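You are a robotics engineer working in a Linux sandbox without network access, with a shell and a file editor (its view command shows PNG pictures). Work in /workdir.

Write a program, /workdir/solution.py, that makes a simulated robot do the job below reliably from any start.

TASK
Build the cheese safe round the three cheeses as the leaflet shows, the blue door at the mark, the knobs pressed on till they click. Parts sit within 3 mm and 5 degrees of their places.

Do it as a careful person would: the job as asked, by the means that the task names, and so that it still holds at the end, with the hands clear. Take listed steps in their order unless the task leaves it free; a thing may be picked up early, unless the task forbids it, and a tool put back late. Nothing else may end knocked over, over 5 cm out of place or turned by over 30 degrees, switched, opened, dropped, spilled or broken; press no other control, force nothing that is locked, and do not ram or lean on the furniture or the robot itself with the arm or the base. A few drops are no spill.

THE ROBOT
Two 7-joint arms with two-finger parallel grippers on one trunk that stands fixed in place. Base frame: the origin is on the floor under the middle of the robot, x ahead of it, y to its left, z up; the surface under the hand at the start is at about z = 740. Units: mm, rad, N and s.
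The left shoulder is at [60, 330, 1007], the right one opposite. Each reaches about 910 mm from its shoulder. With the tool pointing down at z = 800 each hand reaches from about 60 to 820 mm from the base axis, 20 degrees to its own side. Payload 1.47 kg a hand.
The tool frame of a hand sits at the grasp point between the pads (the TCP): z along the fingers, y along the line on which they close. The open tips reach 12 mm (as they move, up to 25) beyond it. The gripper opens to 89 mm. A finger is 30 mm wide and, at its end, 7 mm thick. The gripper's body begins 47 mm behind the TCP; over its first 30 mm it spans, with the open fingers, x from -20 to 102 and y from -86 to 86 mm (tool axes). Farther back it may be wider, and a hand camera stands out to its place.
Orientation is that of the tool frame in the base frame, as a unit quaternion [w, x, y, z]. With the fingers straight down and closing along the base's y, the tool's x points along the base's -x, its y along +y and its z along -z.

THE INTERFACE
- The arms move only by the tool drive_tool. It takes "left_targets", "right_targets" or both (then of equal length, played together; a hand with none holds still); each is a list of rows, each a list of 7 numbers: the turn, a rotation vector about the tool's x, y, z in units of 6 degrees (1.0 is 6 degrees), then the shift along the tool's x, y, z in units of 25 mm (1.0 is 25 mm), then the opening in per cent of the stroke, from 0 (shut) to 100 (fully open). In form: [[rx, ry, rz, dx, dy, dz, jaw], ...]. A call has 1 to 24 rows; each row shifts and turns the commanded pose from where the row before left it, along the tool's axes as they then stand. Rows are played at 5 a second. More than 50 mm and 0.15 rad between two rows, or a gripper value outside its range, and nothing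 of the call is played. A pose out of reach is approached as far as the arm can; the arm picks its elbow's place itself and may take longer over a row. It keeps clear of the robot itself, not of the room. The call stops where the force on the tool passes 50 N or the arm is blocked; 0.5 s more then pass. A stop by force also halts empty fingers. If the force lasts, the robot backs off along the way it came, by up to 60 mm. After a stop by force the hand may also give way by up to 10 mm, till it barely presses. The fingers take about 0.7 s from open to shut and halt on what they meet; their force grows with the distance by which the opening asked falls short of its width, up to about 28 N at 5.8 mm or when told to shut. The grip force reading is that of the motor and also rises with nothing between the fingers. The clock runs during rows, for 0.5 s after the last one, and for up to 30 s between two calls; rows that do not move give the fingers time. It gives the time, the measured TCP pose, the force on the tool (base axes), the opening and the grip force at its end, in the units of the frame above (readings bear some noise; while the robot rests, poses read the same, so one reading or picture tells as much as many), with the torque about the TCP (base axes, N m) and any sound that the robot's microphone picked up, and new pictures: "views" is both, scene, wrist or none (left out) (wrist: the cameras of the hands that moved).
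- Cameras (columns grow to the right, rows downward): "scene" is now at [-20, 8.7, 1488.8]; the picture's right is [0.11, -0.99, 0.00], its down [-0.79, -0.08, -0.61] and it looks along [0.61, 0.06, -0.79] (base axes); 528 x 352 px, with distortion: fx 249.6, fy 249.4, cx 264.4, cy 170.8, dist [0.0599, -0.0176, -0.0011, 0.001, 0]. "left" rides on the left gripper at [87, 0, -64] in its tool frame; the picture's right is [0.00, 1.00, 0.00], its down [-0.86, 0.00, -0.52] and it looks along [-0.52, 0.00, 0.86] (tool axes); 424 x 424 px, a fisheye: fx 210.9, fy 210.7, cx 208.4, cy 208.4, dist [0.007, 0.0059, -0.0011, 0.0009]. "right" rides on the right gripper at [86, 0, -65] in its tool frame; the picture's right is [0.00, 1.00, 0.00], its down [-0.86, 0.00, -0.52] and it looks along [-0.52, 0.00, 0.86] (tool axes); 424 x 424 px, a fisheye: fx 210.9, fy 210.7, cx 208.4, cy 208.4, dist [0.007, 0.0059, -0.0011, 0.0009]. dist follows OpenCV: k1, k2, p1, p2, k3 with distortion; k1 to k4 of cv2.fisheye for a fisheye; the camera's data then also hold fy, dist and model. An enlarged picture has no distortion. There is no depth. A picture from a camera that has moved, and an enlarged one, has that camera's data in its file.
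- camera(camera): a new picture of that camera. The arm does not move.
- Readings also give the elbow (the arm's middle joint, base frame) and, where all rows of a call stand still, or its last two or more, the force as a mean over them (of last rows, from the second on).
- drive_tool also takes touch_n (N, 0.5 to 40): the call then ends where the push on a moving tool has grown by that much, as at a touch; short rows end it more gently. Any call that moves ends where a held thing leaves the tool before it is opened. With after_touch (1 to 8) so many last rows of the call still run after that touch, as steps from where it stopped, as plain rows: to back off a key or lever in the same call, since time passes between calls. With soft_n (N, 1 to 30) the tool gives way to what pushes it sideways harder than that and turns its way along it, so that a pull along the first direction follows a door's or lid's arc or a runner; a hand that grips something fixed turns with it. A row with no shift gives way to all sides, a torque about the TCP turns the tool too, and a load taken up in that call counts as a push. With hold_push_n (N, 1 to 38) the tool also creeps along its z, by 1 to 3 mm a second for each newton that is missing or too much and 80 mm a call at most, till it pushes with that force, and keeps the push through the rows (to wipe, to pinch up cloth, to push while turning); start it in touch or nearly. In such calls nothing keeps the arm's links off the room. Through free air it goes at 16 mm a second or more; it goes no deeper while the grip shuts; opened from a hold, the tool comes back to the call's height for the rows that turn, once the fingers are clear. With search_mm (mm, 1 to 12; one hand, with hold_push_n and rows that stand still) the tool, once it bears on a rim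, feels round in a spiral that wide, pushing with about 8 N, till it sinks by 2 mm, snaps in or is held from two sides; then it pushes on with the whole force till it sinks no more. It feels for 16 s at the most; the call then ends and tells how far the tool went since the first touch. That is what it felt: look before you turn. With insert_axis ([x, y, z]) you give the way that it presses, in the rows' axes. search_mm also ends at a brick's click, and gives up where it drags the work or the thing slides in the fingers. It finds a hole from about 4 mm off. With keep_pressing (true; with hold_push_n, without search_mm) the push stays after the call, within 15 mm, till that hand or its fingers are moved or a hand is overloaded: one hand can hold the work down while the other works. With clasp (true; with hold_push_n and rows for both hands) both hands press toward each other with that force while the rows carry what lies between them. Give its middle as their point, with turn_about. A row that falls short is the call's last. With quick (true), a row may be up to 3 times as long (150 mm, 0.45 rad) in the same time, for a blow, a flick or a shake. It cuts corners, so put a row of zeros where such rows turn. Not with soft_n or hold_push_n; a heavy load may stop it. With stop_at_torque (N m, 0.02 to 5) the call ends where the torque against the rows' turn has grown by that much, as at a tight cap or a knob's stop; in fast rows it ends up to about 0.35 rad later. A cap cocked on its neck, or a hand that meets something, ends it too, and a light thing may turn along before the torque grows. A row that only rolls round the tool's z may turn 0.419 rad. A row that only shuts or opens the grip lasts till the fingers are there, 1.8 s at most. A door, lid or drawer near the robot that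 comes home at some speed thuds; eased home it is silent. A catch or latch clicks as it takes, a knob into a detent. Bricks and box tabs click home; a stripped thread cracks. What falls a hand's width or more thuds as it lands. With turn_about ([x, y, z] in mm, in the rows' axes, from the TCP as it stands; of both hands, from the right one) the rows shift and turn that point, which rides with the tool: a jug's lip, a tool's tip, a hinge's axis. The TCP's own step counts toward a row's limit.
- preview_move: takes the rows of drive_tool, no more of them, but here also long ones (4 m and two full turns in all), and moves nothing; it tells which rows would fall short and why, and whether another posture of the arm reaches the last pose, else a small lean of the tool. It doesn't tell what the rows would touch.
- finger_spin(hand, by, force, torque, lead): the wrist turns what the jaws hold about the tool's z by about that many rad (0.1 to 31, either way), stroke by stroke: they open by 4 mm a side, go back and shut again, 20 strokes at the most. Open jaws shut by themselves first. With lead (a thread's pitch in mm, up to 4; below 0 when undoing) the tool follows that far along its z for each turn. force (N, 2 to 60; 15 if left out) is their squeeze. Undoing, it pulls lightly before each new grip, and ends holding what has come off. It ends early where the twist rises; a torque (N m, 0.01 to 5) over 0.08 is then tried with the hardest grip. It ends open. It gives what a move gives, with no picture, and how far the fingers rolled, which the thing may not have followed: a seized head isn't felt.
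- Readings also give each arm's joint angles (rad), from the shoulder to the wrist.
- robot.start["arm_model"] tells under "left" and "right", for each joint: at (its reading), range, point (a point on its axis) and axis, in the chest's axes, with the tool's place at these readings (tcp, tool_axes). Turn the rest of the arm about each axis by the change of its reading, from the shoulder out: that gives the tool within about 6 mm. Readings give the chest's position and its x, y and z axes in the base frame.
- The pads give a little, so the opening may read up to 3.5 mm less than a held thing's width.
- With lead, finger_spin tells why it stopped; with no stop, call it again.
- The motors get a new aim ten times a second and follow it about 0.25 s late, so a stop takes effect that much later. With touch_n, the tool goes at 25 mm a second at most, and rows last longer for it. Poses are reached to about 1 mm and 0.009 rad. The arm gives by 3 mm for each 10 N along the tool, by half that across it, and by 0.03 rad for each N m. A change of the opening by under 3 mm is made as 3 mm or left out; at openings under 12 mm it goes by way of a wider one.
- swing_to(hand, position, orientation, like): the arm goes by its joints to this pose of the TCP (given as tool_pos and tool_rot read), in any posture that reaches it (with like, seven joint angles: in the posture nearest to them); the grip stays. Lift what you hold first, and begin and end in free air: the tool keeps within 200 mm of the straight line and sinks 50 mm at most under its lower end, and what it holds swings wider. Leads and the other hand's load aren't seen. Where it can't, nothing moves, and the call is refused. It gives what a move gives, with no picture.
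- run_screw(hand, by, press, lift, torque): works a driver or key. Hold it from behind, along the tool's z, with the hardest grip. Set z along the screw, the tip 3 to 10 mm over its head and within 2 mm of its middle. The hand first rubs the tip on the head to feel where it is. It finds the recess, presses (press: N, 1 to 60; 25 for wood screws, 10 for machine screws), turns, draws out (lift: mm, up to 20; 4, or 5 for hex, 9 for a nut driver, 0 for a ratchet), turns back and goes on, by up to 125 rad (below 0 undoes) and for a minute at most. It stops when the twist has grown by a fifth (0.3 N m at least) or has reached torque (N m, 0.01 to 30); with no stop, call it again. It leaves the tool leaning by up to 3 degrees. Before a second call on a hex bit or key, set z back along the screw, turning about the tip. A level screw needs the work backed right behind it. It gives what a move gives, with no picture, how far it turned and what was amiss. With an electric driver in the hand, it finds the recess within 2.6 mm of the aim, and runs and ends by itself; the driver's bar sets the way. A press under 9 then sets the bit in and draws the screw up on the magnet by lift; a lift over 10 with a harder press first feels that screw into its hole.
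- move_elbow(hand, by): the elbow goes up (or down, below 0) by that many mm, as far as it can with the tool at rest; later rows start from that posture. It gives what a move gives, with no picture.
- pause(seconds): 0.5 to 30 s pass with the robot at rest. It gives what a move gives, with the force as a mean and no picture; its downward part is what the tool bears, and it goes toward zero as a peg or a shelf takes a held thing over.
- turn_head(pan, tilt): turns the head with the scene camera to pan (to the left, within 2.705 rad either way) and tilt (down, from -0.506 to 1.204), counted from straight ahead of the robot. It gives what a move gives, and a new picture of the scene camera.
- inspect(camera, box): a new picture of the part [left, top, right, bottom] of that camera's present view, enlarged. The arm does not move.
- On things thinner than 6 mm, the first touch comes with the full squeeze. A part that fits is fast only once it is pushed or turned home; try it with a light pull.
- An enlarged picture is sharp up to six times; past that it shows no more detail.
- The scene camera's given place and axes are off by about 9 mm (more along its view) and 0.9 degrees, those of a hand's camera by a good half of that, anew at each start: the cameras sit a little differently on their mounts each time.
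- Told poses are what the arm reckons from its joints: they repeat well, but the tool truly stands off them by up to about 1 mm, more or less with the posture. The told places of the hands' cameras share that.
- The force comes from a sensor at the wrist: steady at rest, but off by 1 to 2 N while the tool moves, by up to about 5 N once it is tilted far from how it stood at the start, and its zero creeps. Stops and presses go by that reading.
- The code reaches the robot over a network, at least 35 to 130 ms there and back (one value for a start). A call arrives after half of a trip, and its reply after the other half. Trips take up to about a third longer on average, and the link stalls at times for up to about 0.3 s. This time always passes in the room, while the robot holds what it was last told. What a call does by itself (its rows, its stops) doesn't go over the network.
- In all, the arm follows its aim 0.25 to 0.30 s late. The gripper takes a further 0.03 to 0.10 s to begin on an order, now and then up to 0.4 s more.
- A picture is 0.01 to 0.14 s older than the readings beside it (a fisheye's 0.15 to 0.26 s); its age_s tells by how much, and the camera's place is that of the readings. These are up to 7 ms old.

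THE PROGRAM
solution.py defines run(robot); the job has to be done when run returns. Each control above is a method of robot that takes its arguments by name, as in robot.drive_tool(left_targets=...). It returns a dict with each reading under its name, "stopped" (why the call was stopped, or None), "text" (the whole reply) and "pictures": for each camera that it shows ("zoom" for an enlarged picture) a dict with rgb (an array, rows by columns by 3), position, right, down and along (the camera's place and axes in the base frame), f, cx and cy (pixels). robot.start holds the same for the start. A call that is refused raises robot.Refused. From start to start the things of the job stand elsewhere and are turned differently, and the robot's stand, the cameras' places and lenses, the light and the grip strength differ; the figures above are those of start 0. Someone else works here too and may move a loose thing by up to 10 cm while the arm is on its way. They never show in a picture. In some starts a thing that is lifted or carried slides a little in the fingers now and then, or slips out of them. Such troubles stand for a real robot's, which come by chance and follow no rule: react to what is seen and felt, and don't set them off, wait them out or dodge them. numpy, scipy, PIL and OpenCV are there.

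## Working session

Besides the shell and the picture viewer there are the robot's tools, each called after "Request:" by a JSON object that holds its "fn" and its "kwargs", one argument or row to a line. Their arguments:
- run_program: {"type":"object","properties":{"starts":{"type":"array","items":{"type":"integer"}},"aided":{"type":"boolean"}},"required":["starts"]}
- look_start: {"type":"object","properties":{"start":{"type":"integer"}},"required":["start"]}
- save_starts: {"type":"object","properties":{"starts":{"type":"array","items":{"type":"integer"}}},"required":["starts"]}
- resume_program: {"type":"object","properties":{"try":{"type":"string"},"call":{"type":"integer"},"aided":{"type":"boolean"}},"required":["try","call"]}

Start 0 reads:
time_s: 0.0
left_tool_pos: [374.7, 577.0, 1080.9]
left_tool_rot: [0.0, -0.001, 1.0, 0.0]
left_contact_force: [0.0, 0.0, 0.0]
left_torque: [0.0, 0.0, 0.0]
left_gripper_width: 88.8
left_gripper_force: 0.0
left_joint angles: [-0.853, -0.269, 0.161, 1.99, 0.044, 1.417, 2.438]
left_elbow: [47.9, 303.0, 1303.0]
right_tool_pos: [419.1, -196.3, 1079.4]
right_tool_rot: [0.0, 0.001, 1.0, 0.0]
right_contact_force: [0.0, 0.0, 0.0]
right_torque: [0.0, 0.0, 0.0]
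right_gripper_width: 88.8
right_gripper_force: 0.1
right_joint angles: [1.415, -0.524, -0.808, 2.028, -0.37, 1.499, -2.433]
right_elbow: [80.0, -450.0, 1278.9]
chest position: [-0.1, -0.0, 1006.9]
chest axes: [[1.0, 0.0004, 0.0], [-0.0004, 1.0, 0.0], [0.0, 0.0, 1.0]]
head pan, tilt: [0.106, 0.915]
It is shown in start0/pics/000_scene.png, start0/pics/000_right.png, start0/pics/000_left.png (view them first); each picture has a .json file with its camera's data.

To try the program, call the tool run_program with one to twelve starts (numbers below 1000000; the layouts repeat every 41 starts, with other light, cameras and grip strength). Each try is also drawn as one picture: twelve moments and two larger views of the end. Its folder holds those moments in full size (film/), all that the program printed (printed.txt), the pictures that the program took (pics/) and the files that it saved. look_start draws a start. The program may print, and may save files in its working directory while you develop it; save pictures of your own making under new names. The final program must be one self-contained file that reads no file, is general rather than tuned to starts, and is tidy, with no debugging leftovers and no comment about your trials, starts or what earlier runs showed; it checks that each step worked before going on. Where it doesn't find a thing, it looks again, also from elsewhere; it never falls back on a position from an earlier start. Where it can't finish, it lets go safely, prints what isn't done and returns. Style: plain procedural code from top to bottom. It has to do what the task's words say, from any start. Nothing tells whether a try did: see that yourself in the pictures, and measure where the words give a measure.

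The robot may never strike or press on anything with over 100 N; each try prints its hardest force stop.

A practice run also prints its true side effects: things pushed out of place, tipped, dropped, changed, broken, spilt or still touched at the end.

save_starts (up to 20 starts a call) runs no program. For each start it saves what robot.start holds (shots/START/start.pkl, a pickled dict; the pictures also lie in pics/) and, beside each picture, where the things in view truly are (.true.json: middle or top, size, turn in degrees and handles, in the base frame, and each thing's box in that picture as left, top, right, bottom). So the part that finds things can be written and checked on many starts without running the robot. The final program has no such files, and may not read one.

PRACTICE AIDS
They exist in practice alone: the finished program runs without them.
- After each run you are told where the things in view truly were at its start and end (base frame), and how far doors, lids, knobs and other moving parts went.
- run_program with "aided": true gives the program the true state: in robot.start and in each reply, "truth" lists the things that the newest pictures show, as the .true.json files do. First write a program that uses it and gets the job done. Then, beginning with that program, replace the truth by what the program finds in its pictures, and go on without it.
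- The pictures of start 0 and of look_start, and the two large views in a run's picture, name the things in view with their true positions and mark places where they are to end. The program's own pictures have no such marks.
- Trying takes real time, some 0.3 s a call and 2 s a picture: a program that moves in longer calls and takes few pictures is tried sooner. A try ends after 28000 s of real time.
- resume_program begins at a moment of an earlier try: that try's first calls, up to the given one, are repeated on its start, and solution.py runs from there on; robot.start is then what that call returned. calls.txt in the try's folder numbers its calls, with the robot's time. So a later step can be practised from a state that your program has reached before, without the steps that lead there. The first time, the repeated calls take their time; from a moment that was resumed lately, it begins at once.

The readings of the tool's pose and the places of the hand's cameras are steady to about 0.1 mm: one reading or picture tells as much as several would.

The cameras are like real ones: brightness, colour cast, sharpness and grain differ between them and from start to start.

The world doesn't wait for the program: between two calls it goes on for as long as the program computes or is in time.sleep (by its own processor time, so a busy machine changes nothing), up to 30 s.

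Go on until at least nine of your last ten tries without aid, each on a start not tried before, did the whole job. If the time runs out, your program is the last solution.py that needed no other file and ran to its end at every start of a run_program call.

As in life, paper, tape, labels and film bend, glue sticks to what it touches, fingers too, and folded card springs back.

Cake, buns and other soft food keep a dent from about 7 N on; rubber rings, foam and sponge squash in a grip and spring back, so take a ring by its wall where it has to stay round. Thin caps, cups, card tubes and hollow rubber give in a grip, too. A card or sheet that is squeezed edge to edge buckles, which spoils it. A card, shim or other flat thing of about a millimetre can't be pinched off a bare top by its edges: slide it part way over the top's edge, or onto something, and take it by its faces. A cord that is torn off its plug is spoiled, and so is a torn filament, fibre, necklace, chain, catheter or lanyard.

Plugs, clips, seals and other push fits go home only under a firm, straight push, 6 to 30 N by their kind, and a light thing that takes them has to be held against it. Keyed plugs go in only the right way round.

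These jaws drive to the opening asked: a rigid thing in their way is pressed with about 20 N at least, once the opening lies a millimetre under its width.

```bash
cd /workdir; ls -laR . | head -50; cat start0/pics/*.json; nproc; free -g; python3 -V
```

```text
.:
total 16
drwxr-xr-x  4 agent agent 4096 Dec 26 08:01 .
drwxr-xr-x 22 root  root  4096 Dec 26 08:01 ..
drwxr-xr-x  2 agent agent 4096 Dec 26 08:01 pics
drwxr-xr-x  3 agent agent 4096 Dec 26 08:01 start0

./pics:
total 8
drwxr-xr-x 2 agent agent 4096 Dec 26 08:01 .
drwxr-xr-x 4 agent agent 4096 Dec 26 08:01 ..

./start0:
total 12
drwxr-xr-x 3 agent agent 4096 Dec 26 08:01 .
drwxr-xr-x 4 agent agent 4096 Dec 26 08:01 ..
drwxr-xr-x 2 agent agent 4096 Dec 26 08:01 pics

./start0/pics:
total 816
drwxr-xr-x 2 agent agent   4096 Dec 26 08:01 .
drwxr-xr-x 3 agent agent   4096 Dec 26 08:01 ..
-rw-r--r-- 1 agent agent    265 Jan  1  1970 000_left.json
-rw-r--r-- 1 agent agent 256189 Jan  1  1970 000_left.png
-rw-r--r-- 1 agent agent    270 Jan  1  1970 000_right.json
-rw-r--r-- 1 agent agent 254697 Jan  1  1970 000_right.png
-rw-r--r-- 1 agent agent    271 Jan  1  1970 000_scene.json
-rw-r--r-- 1 agent agent 298432 Jan  1  1970 000_scene.png
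{"position": [286.5, 577.0, 1145.4], "right": [-0.0012, 1.0, -0.001], "down": [0.856, 0.0016, 0.517], "along": [0.517, -0.0002, -0.856], "f": 210.9, "cx": 208.4, "cy": 208.4, "fy": 210.7, "dist": [0.007, 0.0059, -0.0011, 0.0009], "model": "fisheye", "age_s": 0.217}{"position": [333.5, -196.0, 1144.5], "right": [0.0008, 1.0, -0.001], "down": [0.8564, -0.0001, 0.5163], "along": [0.5163, -0.0014, -0.8564], "f": 210.9, "cx": 208.4, "cy": 208.4, "fy": 210.7, "dist": [0.007, 0.0059, -0.0011, 0.0009], "model": "fisheye", "age_s": 0.215}{"position": [-20.0, 8.7, 1488.8], "right": [0.1064, -0.9943, 0.0], "down": [-0.788, -0.0843, -0.6099], "along": [0.6064, 0.0649, -0.7925], "f": 249.6, "cx": 264.4, "cy": 170.8, "fy": 249.4, "dist": [0.0599, -0.0176, -0.0011, 0.001, 0], "model": "radial", "age_s": 0.077}2
               total        used        free      shared  buff/cache   available
Mem:               3           0           3           0           0           3
Swap:              0           0           0
Python 3.13.15
```

View /workdir/start0/pics/000_scene.png

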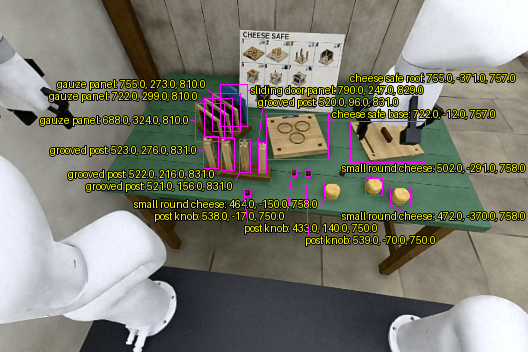

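View /workdir/start0/pics/000_right.png

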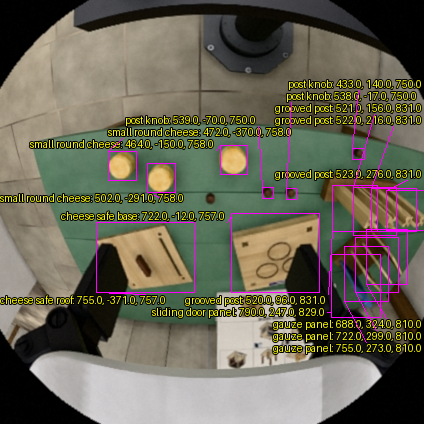

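View /workdir/start0/pics/000_left.png

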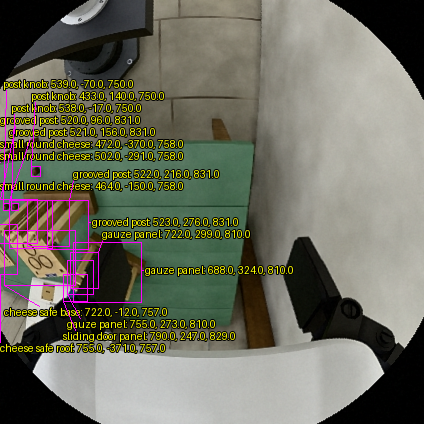

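Request:
{"fn": "save_starts", "kwargs": {
  "starts": [0,1,2,3,4,5,6,7,8,9,10,11]
}}

```text
shots/0: start.pkl, pics/000_scene.true.json, pics/000_right.true.json, pics/000_left.true.json
shots/1: start.pkl, pics/000_scene.true.json, pics/000_right.true.json, pics/000_left.true.json
shots/2: start.pkl, pics/000_scene.true.json, pics/000_right.true.json, pics/000_left.true.json
shots/3: start.pkl, pics/000_scene.true.json, pics/000_right.true.json, pics/000_left.true.json
shots/4: start.pkl, pics/000_scene.true.json, pics/000_right.true.json, pics/000_left.true.json
shots/5: start.pkl, pics/000_scene.true.json, pics/000_right.true.json, pics/000_left.true.json
shots/6: start.pkl, pics/000_scene.true.json, pics/000_right.true.json, pics/000_left.true.json
shots/7: start.pkl, pics/000_scene.true.json, pics/000_right.true.json, pics/000_left.true.json
shots/8: start.pkl, pics/000_scene.true.json, pics/000_right.true.json, pics/000_left.true.json
shots/9: start.pkl, pics/000_scene.true.json, pics/000_right.true.json, pics/000_left.true.json
shots/10: start.pkl, pics/000_scene.true.json, pics/000_right.true.json, pics/000_left.true.json
shots/11: start.pkl, pics/000_scene.true.json, pics/000_right.true.json, pics/000_left.true.json
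```

```bash
cd /workdir; cat > solution.py <<'EOF'
import numpy as np, pickle
from PIL import Image
def run(robot):
    s = robot.start
    for k,v in s.items():
        if k not in ('pictures',):
            print(k, ':', v)
    r = robot.inspect(camera='scene', box=[230,20,360,105])
    print(r['text'])
    print({k:(v if k!='rgb' else v.shape) for k,v in r['pictures']['zoom'].items()})
    r = robot.inspect(camera='scene', box=[235,35,295,95])
    r = robot.inspect(camera='scene', box=[290,35,350,95])
    r = robot.inspect(camera='scene', box=[180,75,290,185])
    r = robot.inspect(camera='scene', box=[255,100,345,185])
    r = robot.inspect(camera='scene', box=[330,100,440,210])
EOF
```

```text
(no output)
```

Request:
{"fn": "run_program", "kwargs": {
  "starts": [0],
  "aided": true
}}

```text
start 0: the program ran to its end; ended at 1 s after 6 calls; force stops 0; side effects: none; picture: runs/002_start0/film.png
truly, at the start (base frame, mm): cheese safe base middle [722.0, -12.0, 757.0], turned 105.0 degrees; small round cheese middle [464.0, -150.0, 758.0], turned 167.0 degrees; small round cheese middle [502.0, -291.0, 758.0], turned -84.0 degrees; small round cheese middle [472.0, -370.0, 758.0], turned -168.0 degrees; grooved post middle [523.0, 276.0, 831.0], turned -91.0 degrees; grooved post middle [522.0, 216.0, 831.0], turned -91.0 degrees; grooved post middle [521.0, 156.0, 831.0], turned 89.0 degrees; grooved post middle [520.0, 96.0, 831.0], turned -1.0 degrees; gauze panel middle [688.0, 324.0, 810.0], turned -127.0 degrees; gauze panel middle [722.0, 299.0, 810.0], turned -127.0 degrees; gauze panel middle [755.0, 273.0, 810.0], turned -127.0 degrees; sliding door panel middle [790.0, 247.0, 829.0], turned -127.0 degrees; cheese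 safe roof middle [755.0, -371.0, 757.0], turned -164.0 degrees; post knob middle [538.0, -17.0, 750.0], turned 158.0 degrees; post knob middle [433.0, 140.0, 750.0], turned 163.0 degrees; post knob middle [539.0, -70.0, 750.0], turned 62.0 degrees
truly, at the end (base frame, mm): cheese safe base middle [722.0, -12.0, 757.0], turned 105.0 degrees; small round cheese middle [464.0, -150.0, 758.0], turned 167.0 degrees; small round cheese middle [502.0, -291.0, 758.0], turned -84.0 degrees; small round cheese middle [472.0, -370.0, 758.0], turned -168.0 degrees; grooved post middle [523.0, 276.0, 831.0], turned -91.0 degrees; grooved post middle [522.0, 216.0, 831.0], turned -91.0 degrees; grooved post middle [521.0, 156.0, 831.0], turned 89.0 degrees; grooved post middle [520.0, 96.0, 831.0], turned -1.0 degrees; gauze panel middle [688.0, 324.0, 810.0], turned -127.0 degrees; gauze panel middle [722.0, 299.0, 810.0], turned -127.0 degrees; gauze panel middle [755.0, 273.0, 810.0], turned -127.0 degrees; sliding door panel middle [790.0, 247.0, 829.0], turned -127.0 degrees; cheese safe roof middle [755.0, -371.0, 757.0], turned -164.0 degrees; post knob middle [538.0, -17.0, 750.0], turned 158.0 degrees; post knob middle [433.0, 140.0, 750.0], turned 163.0 degrees; post knob middle [539.0, -70.0, 750.0], turned 62.0 degrees
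[145.0, 14.0, 166.0], 'yaw': -127.0, 'tilt': 1, 'foot_top_z': [746.0, 912.0]}, {'name': 'cheese safe roof', 'centre': [755.0, -371.0, 757.0], 'size': [210.0, 210.0, 34.0], 'yaw': -164.0, 'tilt': 0, 'foot_top_z': [740.0, 774.0]}, {'name': 'post knob', 'centre': [538.0, -17.0, 750.0], 'size': [19.0, 19.0, 21.0], 'yaw': 158.0, 'tilt': 0, 'foot_top_z': [740.0, 761.0]}, {'name': 'post knob', 'centre': [433.0, 140.0, 750.0], 'size': [19.0, 19.0, 21.0], 'yaw': 163.0, 'tilt': 0, 'foot_top_z': [740.0, 761.0]}, {'name': 'post knob', 'centre': [539.0, -70.0, 750.0], 'size': [19.0, 19.0, 21.0], 'yaw': 62.0, 'tilt': 0, 'foot_top_z': [740.0, 761.0]}]
arm_model : {'left': {'at': [-0.85347, -0.26948, 0.16109, 1.9902, 0.04328, 1.41703, 2.43753], 'range': [[-3.05433, 3.05433], [-2.02458, 2.05949], [-3.05433, 3.05433], [-0.05236, 3.15905], [-3.05433, 3.05433], [-1.65806, 3.10669], [-3.05433, 3.05433]], 'point': [[60.0, 330.0, 0.0], [60.0, 330.0, 0.0], [8.7, 271.2, 282.4], [47.9, 303.3, 296.2], [316.9, 527.7, 320.5], [316.9, 527.7, 320.5], [374.9, 577.0, 223.6]], 'axis': [[0.0, 0.0, -1.0], [-0.7536, 0.6573, 0.0], [0.175, 0.2007, -0.9639], [-0.6422, 0.7653, 0.0427], [-0.7529, -0.6403, 0.1524], [-0.6479, 0.7618, 0.0], [-0.0006, -0.0005, 1.0]], 'slides': [False, False, False, False, False, False, False], 'tcp': [375.0, 577.1, 73.8], 'tool_axes': [[-1.0, -0.0008, -0.0006], [-0.0008, 1.0, 0.0005], [0.0006, 0.0005, -1.0]]}, 'right': {'at': [1.41476, -0.5243, -0.80756, 2.0279, -0.37053, 1.49924, -2.43334], 'range': [[-3.05433, 3.05433], [-2.02458, 2.05949], [-3.05433, 3.05433], [-0.05236, 3.15905], [-3.05433, 3.05433], [-1.65806, 3.10669], [-3.05433, 3.05433]], 'point': [[60.0, -330.0, 0.0], [60.0, -330.0, 0.0], [37.2, -474.9, 253.6], [79.6, -449.8, 271.8], [361.5, -245.9, 319.3], [361.5, -245.9,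 319.3], [419.2, -196.5, 222.3]], 'axis': [[0.0, 0.0, 1.0], [-0.9878, 0.1554, 0.0], [-0.0778, -0.4946, 0.8657], [-0.5856, 0.7254, 0.3618], [0.7584, 0.6479, -0.0716], [-0.6495, 0.7603, 0.0006], [-0.0004, 0.0004, -1.0]], 'slides': [False, False, False, False, False, False, False], 'tcp': [419.2, -196.4, 72.5], 'tool_axes': [[-1.0, 0.0013, 0.0004], [0.0013, 1.0, 0.0004], [-0.0004, 0.0004, -1.0]]}}
4.11 times; it has an f, cx and cy of its own
{'position': array([ -20. ,    8.8, 1488.8]), 'right': array([ 0.106 , -0.9944,  0.    ]), 'down': array([-0.788 , -0.084 , -0.6099]), 'along': array([ 0.6064,  0.0647, -0.7925]), 'f': 1025.1, 'cx': 140.7, 'cy': 613.9, 'age_s': 0.09, 'rgb': (354, 528, 3)}
```

```bash
cd /workdir; ls -R runs/002_start0 | head -60; cat runs/002_start0/printed.txt | cut -c1-3500; cat shots/0/pics/000_scene.true.json | head -c 1500; ls shots/0/pics
```

```text
runs/002_start0:
calls.txt
film
film.png
pics
printed.txt
solution.py

runs/002_start0/film:
00_0s.png
01_0s.png
02_0s.png
03_0s.png
04_0s.png
05_0s.png
06_1s.png
07_1s.png
08_1s.png
09_1s.png
10_1s.png
11_1s.png

runs/002_start0/pics:
000_left.json
000_left.png
000_right.json
000_right.png
000_scene.json
000_scene.png
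001_zoom.json
001_zoom.png
002_zoom.json
002_zoom.png
003_zoom.json
003_zoom.png
004_zoom.json
004_zoom.png
005_zoom.json
005_zoom.png
006_zoom.json
006_zoom.png
stopped : None
text : time_s: 0.0
left_tool_pos: [374.7, 577.0, 1080.9]
left_tool_rot: [0.0, -0.001, 1.0, 0.0]
left_contact_force: [0.0, 0.0, 0.0]
left_torque: [0.0, 0.0, 0.0]
left_gripper_width: 88.8
left_gripper_force: 0.0
left_joint angles: [-0.853, -0.269, 0.161, 1.99, 0.044, 1.417, 2.438]
left_elbow: [47.9, 303.0, 1303.0]
right_tool_pos: [419.1, -196.3, 1079.4]
right_tool_rot: [0.0, 0.001, 1.0, 0.0]
right_contact_force: [0.0, 0.0, 0.0]
right_torque: [0.0, 0.0, 0.0]
right_gripper_width: 88.8
right_gripper_force: 0.1
right_joint angles: [1.415, -0.524, -0.808, 2.028, -0.37, 1.499, -2.433]
right_elbow: [80.0, -450.0, 1278.9]
chest position: [-0.1, -0.0, 1006.9]
chest axes: [[1.0, 0.0004, 0.0], [-0.0004, 1.0, 0.0], [0.0, 0.0, 1.0]]
head pan, tilt: [0.106, 0.915]
time_s : 0.0
left_tool_pos : [374.7, 577.0, 1080.9]
left_tool_rot : [0.0, -0.001, 1.0, 0.0]
left_contact_force : [0.0, 0.0, 0.0]
left_torque : [0.0, 0.0, 0.0]
left_gripper_width : 88.8
left_gripper_force : 0.0
left_joint angles : [-0.853, -0.269, 0.161, 1.99, 0.044, 1.417, 2.438]
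left_elbow : [47.9, 303.0, 1303.0]
right_tool_pos : [419.1, -196.3, 1079.4]
right_tool_rot : [0.0, 0.001, 1.0, 0.0]
right_contact_force : [0.0, 0.0, 0.0]
right_torque : [0.0, 0.0, 0.0]
right_gripper_width : 88.8
right_gripper_force : 0.1
right_joint angles : [1.415, -0.524, -0.808, 2.028, -0.37, 1.499, -2.433]
right_elbow : [80.0, -450.0, 1278.9]
chest position : [-0.1, -0.0, 1006.9]
chest axes : [[1.0, 0.0004, 0.0], [-0.0004, 1.0, 0.0], [0.0, 0.0, 1.0]]
head pan, tilt : [0.106, 0.915]
truth : [{'name': 'cheese safe base', 'centre': [722.0, -12.0, 757.0], 'size': [210.0, 210.0, 35.0], 'yaw': 105.0, 'tilt': 0, 'foot_top_z': [740.0, 775.0]}, {'name': 'small round cheese', 'centre': [464.0, -150.0, 758.0], 'size': [50.0, 50.0, 36.0], 'yaw': 167.0, 'tilt': 0, 'foot_top_z': [740.0, 776.0]}, {'name': 'small round cheese', 'centre': [502.0, -291.0, 758.0], 'size': [50.0, 50.0, 36.0], 'yaw': -84.0, 'tilt': 0, 'foot_top_z': [740.0, 776.0]}, {'name': 'small round cheese', 'centre': [472.0, -370.0, 758.0], 'size': [50.0, 50.0, 36.0], 'yaw': -168.0, 'tilt': 0, 'foot_top_z': [740.0, 776.0]}, {'name': 'grooved post', 'centre': [523.0, 276.0, 831.0], 'size': [24.0, 24.0, 167.0], 'yaw': -91.0, 'tilt': 0, 'foot_top_z': [748.0, 915.0]}, {'name': 'grooved post', 'centre': [522.0, 216.0, 831.0], 'size': [24.0, 24.0, 167.0], 'yaw': -91.0, 'tilt': 0, 'foot_top_z': [748.0, 915.0]}, {'name': 'grooved post', 'centre': [521.0, 156.0, 831.0], 'size': [24.0, 24.0, 167.0], 'yaw': 89.0, 'tilt': 0, 'foot_top_z': [748.0, 915.0]}, {'name': 'grooved post', 'centre': [520.0, 96.0, 831.0], 'size': [24.0, 24.0, 167.0], 'yaw': -1.0, 'tilt': 0, 'foot_top_z': [748.0, 915.0]}, {'name': 'gauze panel', 'centre': [688.0, 324.0, 810.0], 'size': [145.0, 6.0, 128.0], 'yaw': -127.0, 'tilt': 0, 'foot_top_z': [746.0, 874.0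]}, {'name': 'gauze panel', 'centre': [722.0, 299.0, 810.0], 'size': [145.0, 6.0, 128.0], 'yaw': -127.0, 'tilt': 0, 'foot_top_z': [746.0, 874.0]}, {'name': 'gauze panel', 'centre': [755.0, 273.0, 810.0], 'size': [145.0, 6.0, 128.0], 'yaw': -127.0, 'tilt': 0, 'foot_top_z': [746.0, 874.0]}, {'name': 'sliding door panel', 'centre': [790.0, 247.0, 829.0], 'size': [145.0, 14.0, 166.0], 'yaw': -127.0, 'tilt': 1, 'foot_top_z': [746.0, 912.0]}, {'name': 'cheese safe roof', 'centre': [755.0, -371.0, 757.0], 'size': [210.0, 210.0, 34.0], 'yaw': -164.0, 'tilt': 0, 'foot_top_z': [740.0, 774.0]}, {'name': 'post knob', 'centre': [538.0, -17.0, 750.0], 'size': [19.0, 19.0, 21.0], 'yaw': 158.0, 'tilt': 0, 'foot_top_z': [740.0, 761.0]}, {'name': 'post knob', 'centre': [433.0, 140.0, 750.0], 'size': [19.0, 19.0, 21.0], 'yaw': 163.0, 'tilt': 0, 'foot_top_z': [740.0, 761.0]}, {'name': 'post knob', 'centre': [539.0, -70.0, 750.0], 'size': [19.0, 19.0, 21.0], 'yaw': 62.0, 'tilt': 0, 'foot_top_z': [740.0, 761.0]}]
arm_model : {'left': {'at': [-0.85347, -0.26948, 0.16109, 1.9902, 0.04328, 1.41703, 2.43753], 'range': [[-3.05433, 3.05433], [-2.02458, 2.05949], [-3.05433, 3.05433], [-0.05236, 3.15905], [-3.05433, 3.05433], [-1.65806, 3.10669], [-3.05433, 3.05433]], 'point': [[60.0, 330.0, 0.0], [60.0, 330.0, 0.0], [8.7, 271.2, 282.4], [47.9, 303.3, 296.2], [316.9, 527.7, 320.5], [316.9, 527.7, 320.5], [374.9, 577.0, 223.6]], 'axis': [[0.0, 0.0, -1.0], [-0.7536, 0.6573, 0.0], [0.175, 0.2007, -0.9639], [-0.6422, 0.7653, 0.0427], [-0.7529, -0.6403, 0.1524], [-0.6479, 0.7618, 0.0], [-0.0006, -0.0005, 1.0]], 'slides': [False, False, False, False, False, False, False], 'tcp': [375.0, 577.1, 73.8], 'tool_axes': [[-1.0, -0.0008, -0.0006], [-0.0008, 1.0, 0.0005], [0.0006, 0.0005, -1.0]]}, 'right': {'at': [1.41476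, -0.5243, -0.80756, 2.0279, -0.37053, 1.49924, -2.43334], 'range': [[-3.05433, 3.05433], [-2.02458, 2.05949], [-3.05433, 3.05433], [-0.05236, 3.15905], [-3.05433, 3.05433], [-1.65806, 3.10669], [-3.05433, 3.05433]], 'point': [[60.0, -330.0, 0.0], [60.0, -330.0, 0.0], [37.2, -474.9, 253.6], [79.6, -449.8, 271.8], [361.5, -245.9, 319.3], [361.5, -245.9, 319.3], [419.2, -196.5, 222.3]], 'axis': [[0.0, 0.0, 1.0], [-0.9878, 0.1554, 0.0], [-0.0778, -0.4946, 0.8657], [-0.5856, 0.7254, 0.3618], [0.7584, 0.6479, -0.0716], [-0.6495, 0.7603, 0.0006], [-0.0004, 0.0004, -1.0]], 'slides': [False, False, False, False, False, False, False], 'tcp': [419.2, -196.4, 72.5], 'tool_axes': [[-1.0, 0.0013, 0.0004], [0.0013, 1.0, 0.0004], [-0.0004, 0.0004, -1.0]]}}
4.11 times; it has an f, cx and cy of its own
{'position': array([ -20. ,    8.8, 1488.8]), 'right': array([ 0.106 , -0.9944,  0.    ]), 'down': array([-0.788 , -0.084 , -0.6099]), 'along': array([ 0.6064,  0.0647, -0.7925]), 'f': 1025.1, 'cx': 140.7, 'cy': 613.9, 'age_s': 0.09, 'rgb': (354, 528, 3)}
{"time_s": 0.0, "things": [{"name": "cheese safe base", "centre": [722.0, -12.0, 757.0], "size": [210.0, 210.0, 35.0], "yaw": 105.0, "tilt": 0, "foot_top_z": [740.0, 775.0], "box": [266, 113, 328, 159]}, {"name": "small round cheese", "centre": [464.0, -150.0, 758.0], "size": [50.0, 50.0, 36.0], "yaw": 167.0, "tilt": 0, "foot_top_z": [740.0, 776.0], "box": [324, 183, 341, 199]}, {"name": "small round cheese", "centre": [502.0, -291.0, 758.0], "size": [50.0, 50.0, 36.0], "yaw": -84.0, "tilt": 0, "foot_top_z": [740.0, 776.0], "box": [365, 178, 382, 195]}, {"name": "small round cheese", "centre": [472.0, -370.0, 758.0], "size": [50.0, 50.0, 36.0], "yaw": -168.0, "tilt": 0, "foot_top_z": [740.0, 776.0], "box": [390, 187, 410, 205]}, {"name":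 "grooved post", "centre": [523.0, 276.0, 831.0], "size": [24.0, 24.0, 167.0], "yaw": -91.0, "tilt": 0, "foot_top_z": [748.0, 915.0], "box": [203, 136, 218, 168]}, {"name": "grooved post", "centre": [522.0, 216.0, 831.0], "size": [24.0, 24.0, 167.0], "yaw": -91.0, "tilt": 0, "foot_top_z": [748.0, 915.0], "box": [221, 138, 234, 170]}, {"name": "grooved post", "centre": [521.0, 156.0, 831.0], "size": [24.0, 24.0, 167.0], "yaw": 89.0, "tilt": 0, "foot_top_z": [748.0, 915.0], "box": [239, 139, 250, 172]}, {"name": "grooved post", "centre": [520.0, 96.0, 831.0], "size": [24.0, 24.0, 167.0], "yaw": -1.0, "tilt": 0, "foot_top_z": [748.0, 915.0], "box": [258, 142, 266, 173]}, {"name": "gauze panel", "centre": [688.0, 324.0, 810.0], "size": [145.0, 6.0000_left.json
000_left.png
000_left.true.json
000_right.json
000_right.png
000_right.true.json
000_scene.json
000_scene.png
000_scene.true.json
```

View /workdir/runs/002_start0/pics/001_zoom.png

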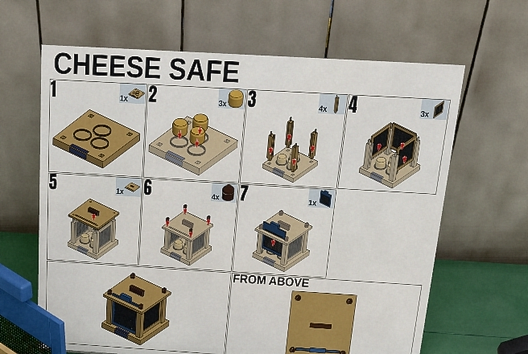

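View /workdir/runs/002_start0/pics/004_zoom.png

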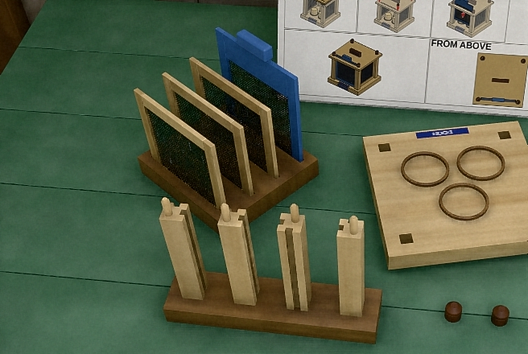

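View /workdir/runs/002_start0/pics/005_zoom.png

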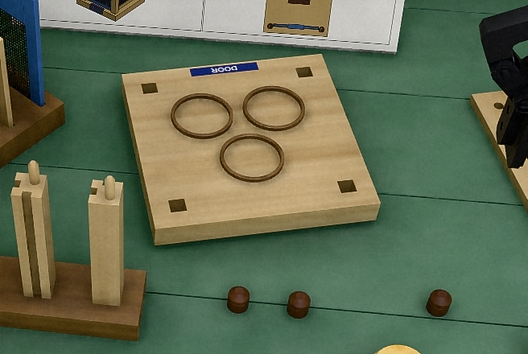

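View /workdir/runs/002_start0/film.png

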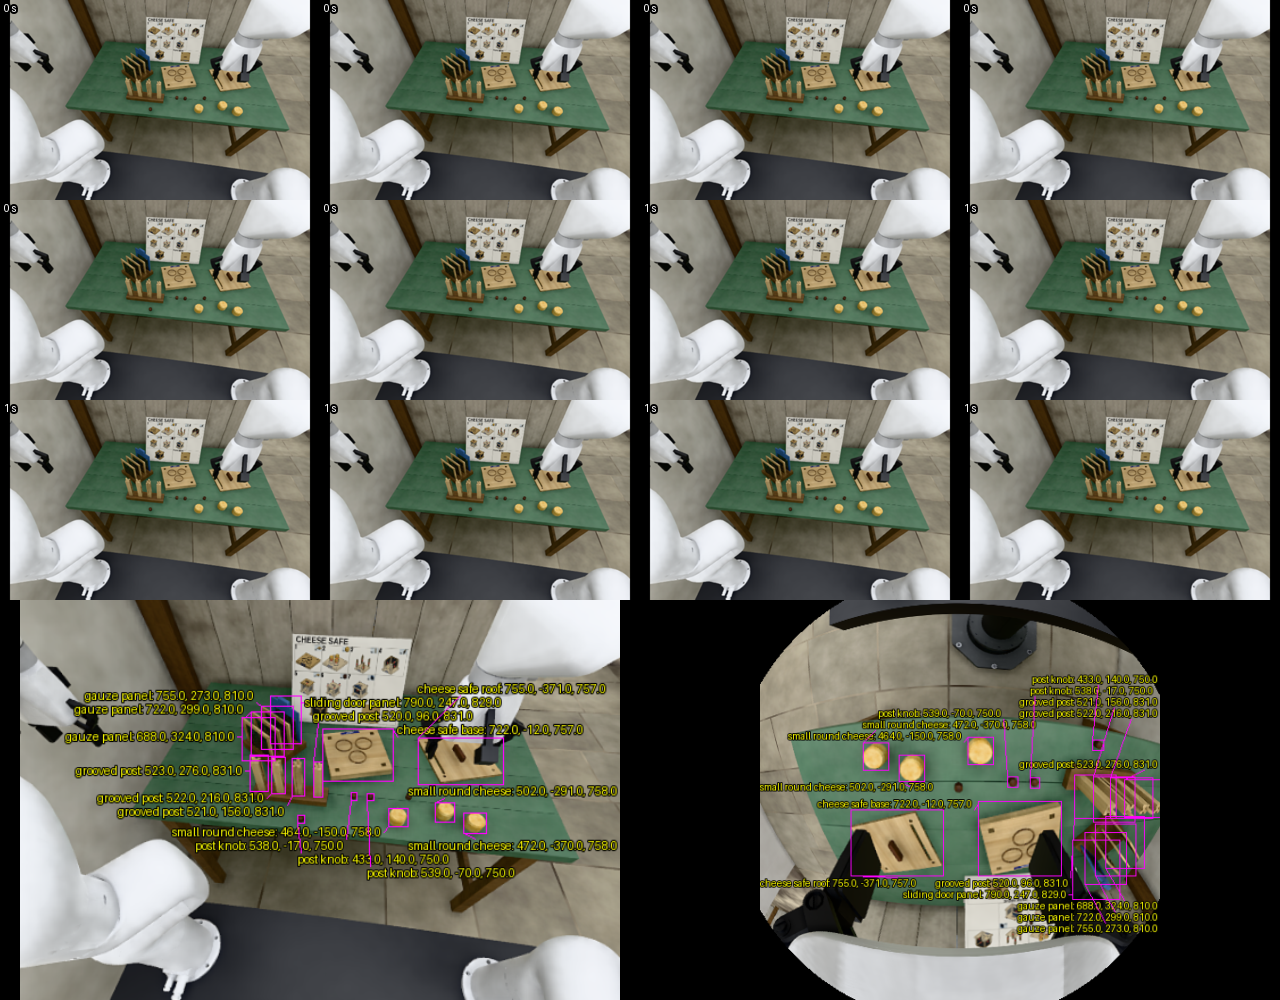

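```bash
cd /workdir; mkdir -p dev; cat > dev/montage.py <<'EOF'
import sys, pickle, numpy as np
from PIL import Image
ims=[]
for s in range(12):
    d=pickle.load(open(f'shots/{s}/start.pkl','rb'))
    ims.append(d['pictures']['scene']['rgb'])
    print(s, d['left_tool_pos'], d['right_tool_pos'], d['head pan, tilt'], d['chest position'], d['pictures']['scene']['position'], d['pictures']['scene']['f'])
rows=[np.hstack(ims[i:i+3]) for i in range(0,12,3)]
Image.fromarray(np.vstack(rows)).save('dev/m.png')
import json
for s in range(12):
    t=json.load(open(f'shots/{s}/pics/000_scene.true.json'))['things']
    print(s)
    for x in t: print('   ',x['name'],x['centre'],x['size'],x['yaw'],x['foot_top_z'])
EOF
python3 dev/montage.py | head -120
```

```text
0 [374.7, 577.0, 1080.9] [419.1, -196.3, 1079.4] [0.106, 0.915] [-0.1, -0.0, 1006.9] [ -20.     8.7 1488.8] 249.6
1 [424.6, 184.4, 1015.4] [416.0, -203.6, 1075.4] [-0.024, 0.949] [0.1, -0.0, 1007.1] [ -21.8   -2.  1486. ] 205.2
2 [416.4, 202.8, 1056.7] [439.0, -146.4, 1014.5] [0.117, 0.876] [0.1, 0.0, 1006.9] [ -17.6    9.8 1492. ] 274.8
3 [416.6, 202.0, 1088.7] [445.2, -126.5, 1033.6] [0.159, 0.941] [0.1, 0.0, 1006.9] [ -22.2   12.8 1486.7] 203.5
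4 [440.2, 142.2, 1006.3] [440.0, -143.0, 1032.7] [-0.038, 0.831] [0.1, 0.2, 1007.2] [ -14.3   -3.3 1496. ] 272.8
5 [386.7, 60.2, 1092.9] [406.8, -221.1, 1098.6] [-0.148, 0.925] [-0.0, -0.2, 1007.0] [ -21.1  -12.1 1488. ] 244.3
6 [486.5, 220.7, 1003.0] [429.8, -171.8, 1066.4] [-0.045, 0.859] [0.2, -0.0, 1007.1] [ -16.1   -3.8 1493.4] 273.8
7 [332.7, 623.3, 1024.5] [425.4, -182.9, 1007.3] [0.07, 0.888] [0.2, -0.2, 1006.9] [ -18.     5.9 1491. ] 225.1
8 [479.9, 250.3, 1015.9] [379.4, -97.3, 1072.1] [0.124, 0.89] [0.1, -0.1, 1007.0] [ -17.1   10.7 1489.1] 203.3
9 [426.8, 179.5, 1054.8] [418.7, -198.0, 1079.2] [0.005, 0.843] [-0.1, 0.0, 1006.9] [-1.5000e+01  6.0000e-01  1.4949e+03] 277.4
10 [381.8, 261.2, 1056.2] [452.3, -98.7, 1054.5] [0.112, 0.941] [-0.0, 0.0, 1006.9] [ -21.7    9.  1486.7] 229.3
11 [380.4, 569.6, 1076.8] [394.4, -242.0, 1064.9] [0.031, 0.756] [-0.1, -0.1, 1007.0] [ -10.1    2.9 1502.6] 266.6
0
    cheese safe base [722.0, -12.0, 757.0] [210.0, 210.0, 35.0] 105.0 [740.0, 775.0]
    small round cheese [464.0, -150.0, 758.0] [50.0, 50.0, 36.0] 167.0 [740.0, 776.0]
    small round cheese [502.0, -291.0, 758.0] [50.0, 50.0, 36.0] -84.0 [740.0, 776.0]
    small round cheese [472.0, -370.0, 758.0] [50.0, 50.0, 36.0] -168.0 [740.0, 776.0]
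    grooved post [523.0, 276.0, 831.0] [24.0, 24.0, 167.0] -91.0 [748.0, 915.0]
    grooved post [522.0, 216.0, 831.0] [24.0, 24.0, 167.0] -91.0 [748.0, 915.0]
    grooved post [521.0, 156.0, 831.0] [24.0, 24.0, 167.0] 89.0 [748.0, 915.0]
    grooved post [520.0, 96.0, 831.0] [24.0, 24.0, 167.0] -1.0 [748.0, 915.0]
    gauze panel [688.0, 324.0, 810.0] [145.0, 6.0, 128.0] -127.0 [746.0, 874.0]
    gauze panel [722.0, 299.0, 810.0] [145.0, 6.0, 128.0] -127.0 [746.0, 874.0]
    gauze panel [755.0, 273.0, 810.0] [145.0, 6.0, 128.0] -127.0 [746.0, 874.0]
    sliding door panel [790.0, 247.0, 829.0] [145.0, 14.0, 166.0] -127.0 [746.0, 912.0]
    cheese safe roof [755.0, -371.0, 757.0] [210.0, 210.0, 34.0] -164.0 [740.0, 774.0]
    post knob [538.0, -17.0, 750.0] [19.0, 19.0, 21.0] 158.0 [740.0, 761.0]
    post knob [433.0, 140.0, 750.0] [19.0, 19.0, 21.0] 163.0 [740.0, 761.0]
    post knob [539.0, -70.0, 750.0] [19.0, 19.0, 21.0] 62.0 [740.0, 761.0]
1
    cheese safe base [583.0, 57.0, 757.0] [210.0, 210.0, 35.0] -172.0 [740.0, 775.0]
    small round cheese [394.0, -62.0, 758.0] [50.0, 50.0, 36.0] -5.0 [740.0, 776.0]
    small round cheese [481.0, -224.0, 758.0] [50.0, 50.0, 36.0] -90.0 [740.0, 776.0]
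    small round cheese [423.0, -344.0, 758.0] [50.0, 50.0, 36.0] 95.0 [740.0, 776.0]
    grooved post [360.0, 379.0, 831.0] [24.0, 24.0, 167.0] -89.0 [748.0, 915.0]
    grooved post [361.0, 319.0, 831.0] [24.0, 24.0, 167.0] -89.0 [748.0, 915.0]
    grooved post [362.0, 259.0, 831.0] [24.0, 24.0, 167.0] 91.0 [748.0, 915.0]
    grooved post [363.0, 199.0, 831.0] [24.0, 24.0, 167.0] 1.0 [748.0, 915.0]
    gauze panel [479.0, 353.0, 810.0] [145.0, 6.0, 128.0] -99.0 [746.0, 874.0]
    gauze panel [520.0, 346.0, 810.0] [145.0, 6.0, 128.0] -99.0 [746.0, 874.0]
    gauze panel [562.0, 340.0, 810.0] [145.0, 6.0, 128.0] -99.0 [746.0, 874.0]
    sliding door panel [605.0, 333.0, 829.0] [145.0, 14.0, 166.0] -99.0 [746.0, 912.0]
    cheese safe roof [711.0, -273.0, 757.0] [210.0, 210.0, 34.0] 153.0 [740.0, 774.0]
    post knob [352.0, 24.0, 750.0] [19.0, 19.0, 21.0] 150.0 [740.0, 761.0]
    post knob [390.0, 124.0, 750.0] [19.0, 19.0, 21.0] 153.0 [740.0, 761.0]
    post knob [412.0, 36.0, 750.0] [19.0, 19.0, 21.0] -169.0 [740.0, 761.0]
2
    cheese safe base [628.0, 94.0, 757.0] [210.0, 210.0, 35.0] -178.0 [740.0, 775.0]
    small round cheese [408.0, -80.0, 758.0] [50.0, 50.0, 36.0] -62.0 [740.0, 776.0]
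    small round cheese [470.0, -286.0, 758.0] [50.0, 50.0, 36.0] -104.0 [740.0, 776.0]
    small round cheese [420.0, -363.0, 758.0] [50.0, 50.0, 36.0] -95.0 [740.0, 776.0]
    grooved post [420.0, 466.0, 831.0] [24.0, 24.0, 167.0] -76.0 [748.0, 915.0]
    grooved post [434.0, 408.0, 831.0] [24.0, 24.0, 167.0] -76.0 [748.0, 915.0]
    grooved post [449.0, 350.0, 831.0] [24.0, 24.0, 167.0] 104.0 [748.0, 915.0]
    grooved post [464.0, 292.0, 831.0] [24.0, 24.0, 167.0] 14.0 [748.0, 915.0]
    gauze panel [582.0, 393.0, 810.0] [145.0, 6.0, 128.0] -82.0 [746.0, 874.0]
    gauze panel [623.0, 398.0, 810.0] [145.0, 6.0, 128.0] -82.0 [746.0, 874.0]
    gauze panel [665.0, 403.0, 810.0] [145.0, 6.0, 128.0] -82.0 [746.0, 874.0]
    sliding door panel [709.0, 409.0, 829.0] [145.0, 14.0, 166.0] -82.0 [746.0, 912.0]
    cheese safe roof [710.0, -252.0, 757.0] [210.0, 210.0, 34.0] 111.0 [740.0, 774.0]
    post knob [412.0, 147.0, 750.0] [19.0, 19.0, 21.0] -53.0 [740.0, 761.0]
    post knob [396.0, 82.0, 750.0] [19.0, 19.0, 21.0] -168.0 [740.0, 761.0]
    post knob [439.0, 15.0, 750.0] [19.0, 19.0, 21.0] 175.0 [740.0, 761.0]
3
    cheese safe base [575.0, 0.0, 757.0] [210.0, 210.0, 35.0] -98.0 [740.0, 775.0]
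    small round cheese [338.0, -63.0, 758.0] [50.0, 50.0, 36.0] 132.0 [740.0, 776.0]
    small round cheese [496.0, -181.0, 758.0] [50.0, 50.0, 36.0] -66.0 [740.0, 776.0]
    small round cheese [475.0, -303.0, 758.0] [50.0, 50.0, 36.0] -97.0 [740.0, 776.0]
    grooved post [376.0, 482.0, 831.0] [24.0, 24.0, 167.0] -94.0 [748.0, 915.0]
    grooved post [373.0, 422.0, 831.0] [24.0, 24.0, 167.0] -94.0 [748.0, 915.0]
    grooved post [369.0, 362.0, 831.0] [24.0, 24.0, 167.0] 86.0 [748.0, 915.0]
    grooved post [365.0, 302.0, 831.0] [24.0, 24.0, 167.0] -4.0 [748.0, 915.0]
    gauze panel [501.0, 294.0, 810.0] [145.0, 6.0, 128.0] -101.0 [746.0, 874.0]
    gauze panel [543.0, 286.0, 810.0] [145.0, 6.0, 128.0] -101.0 [746.0, 874.0]
    gauze panel [584.0, 278.0, 810.0] [145.0, 6.0, 128.0] -101.0 [746.0, 874.0]
    sliding door panel [627.0, 269.0, 829.0] [145.0, 14.0, 166.0] -101.0 [746.0, 912.0]
    cheese safe roof [671.0, -317.0, 757.0] [210.0, 210.0, 34.0] -171.0 [740.0, 774.0]
    post knob [375.0, 197.0, 750.0] [19.0, 19.0, 21.0] -95.0 [740.0, 761.0]
    post knob [304.0, 239.0, 750.0] [19.0, 19.0, 21.0] 43.0 [740.0, 761.0]
    post knob [394.0, 80.0, 750.0] [19.0, 19.0, 21.0] 121.0 [740.0, 761.0]
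4
    cheese safe base [710.0, 60.0, 757.0] [210.0, 210.0, 35.0] -82.0 [740.0, 775.0]
    small round cheese [536.0, -163.0, 758.0] [50.0, 50.0, 36.0] 112.0 [740.0, 776.0]
    small round cheese [550.0, -266.0, 758.0] [50.0, 50.0, 36.0] 65.0 [740.0, 776.0]
    small round cheese [518.0, -412.0, 758.0] [50.0, 50.0, 36.0] 3.0 [740.0, 776.0]
    grooved post [532.0, 328.0, 831.0] [24.0, 24.0, 167.0] -92.0 [748.0, 915.0]
    grooved post [530.0, 268.0, 831.0] [24.0, 24.0, 167.0] -92.0 [748.0, 915.0]
    grooved post [527.0, 208.0, 831.0] [24.0, 24.0, 167.0] 88.0 [748.0, 915.0]
    grooved post [525.0, 148.0, 831.0] [24.0, 24.0, 167.0] -2.0 [748.0, 915.0]
    gauze panel [662.0, 306.0, 810.0] [145.0, 6.0, 128.0] -94.0 [746.0, 874.0]
    gauze panel [704.0, 303.0, 810.0] [145.0, 6.0, 128.0] -94.0 [746.0, 874.0]
    gauze panel [746.0, 300.0, 810.0] [145.0, 6.0, 128.0] -94.0 [746.0, 874.0]
    sliding door panel [790.0, 297.0, 829.0] [145.0, 14.0, 166.0] -94.0 [746.0, 912.0]
    cheese safe roof [722.0, -242.0, 757.0] [210.0, 210.0, 34.0] -10.0 [740.0, 774.0]
    post knob [507.0, 28.0, 750.0] [19.0, 19.0, 21.0] 169.0 [740.0, 761.0]
    post knob [553.0, 42.0, 750.0] [19.0, 19.0, 21.0] 58.0 [740.0, 761.0]
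    post knob [518.0, -35.0, 750.0] [19.0, 19.0, 21.0] 143.0 [740.0, 761.0]
5
    cheese safe base [559.0, -30.0, 757.0] [210.0, 210.0, 35.0] -178.0 [740.0, 775.0]
    small round cheese [420.0, -273.0, 758.0] [50.0, 50.0, 36.0] -138.0 [740.0, 776.0]
    small round cheese [424.0, -412.0, 758.0] [50.0, 50.0, 36.0] 21.0 [740.0, 776.0]
    small round cheese [518.0, -554.0, 758.0] [50.0, 50.0, 36.0] -160.0 [740.0, 776.0]
    grooved post [411.0, 326.0, 831.0] [24.0, 24.0, 167.0] -86.0 [748.0, 915.0]
    grooved post [416.0, 266.0, 831.0] [24.0, 24.0, 167.0] -86.0 [748.0, 915.0]
    grooved post [420.0, 206.0, 831.0] [24.0, 24.0, 167.0] 94.0 [748.0, 915.0]
    grooved post [425.0, 146.0, 831.0] [24.0, 24.0, 167.0] 4.0 [748.0, 915.0]
    gauze panel [515.0, 234.0, 810.0] [145.0, 6.0, 128.0] -75.0 [746.0, 874.0]
    gauze panel [556.0, 245.0, 810.0] [145.0, 6.0, 128.0] -75.0 [746.0, 874.0]
    gauze panel [596.0, 256.0, 810.0] [145.0, 6.0, 128.0] -75.0 [746.0, 874.0]
    sliding door panel [639.0, 268.0, 829.0] [145.0, 14.0, 166.0] -75.0 [746.0, 912.0]
    cheese safe roof [623.0, -331.0, 757.0] [210.0, 210.0, 34.0] -120.0 [740.0, 774.0]
    post knob [415.0, 63.0, 750.0] [19.0, 19.0, 21.0] 110.0 [740.0, 761.0]
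    post knob [402.0, -3.0, 750.0] [19.0, 19.0, 21.0] 61.0 [740.0, 761.0]
    post knob [363.0, -59.0, 750.0] [19.0, 19.0, 21.0] 174.0 [740.0, 761.0]
6
    cheese safe base [625.0, 57.0, 757.0] [210.0, 210.0, 35.0] 172.0 [740.0, 775.0]
    small round cheese [459.0, -82.0, 758.0] [50.0, 50.0, 36.0] 97.0 [740.0, 776.0]
    small round cheese [394.0, -260.0, 758.0] [50.0, 50.0, 36.0] -84.0 [740.0, 776.0]
    small round cheese [389.0, -373.0, 758.0] [50.0, 50.0, 36.0] 23.0 [740.0, 776.0]
    grooved post [519.0, 406.0, 831.0] [24.0, 24.0, 167.0] -124.0 [748.0, 915.0]
```

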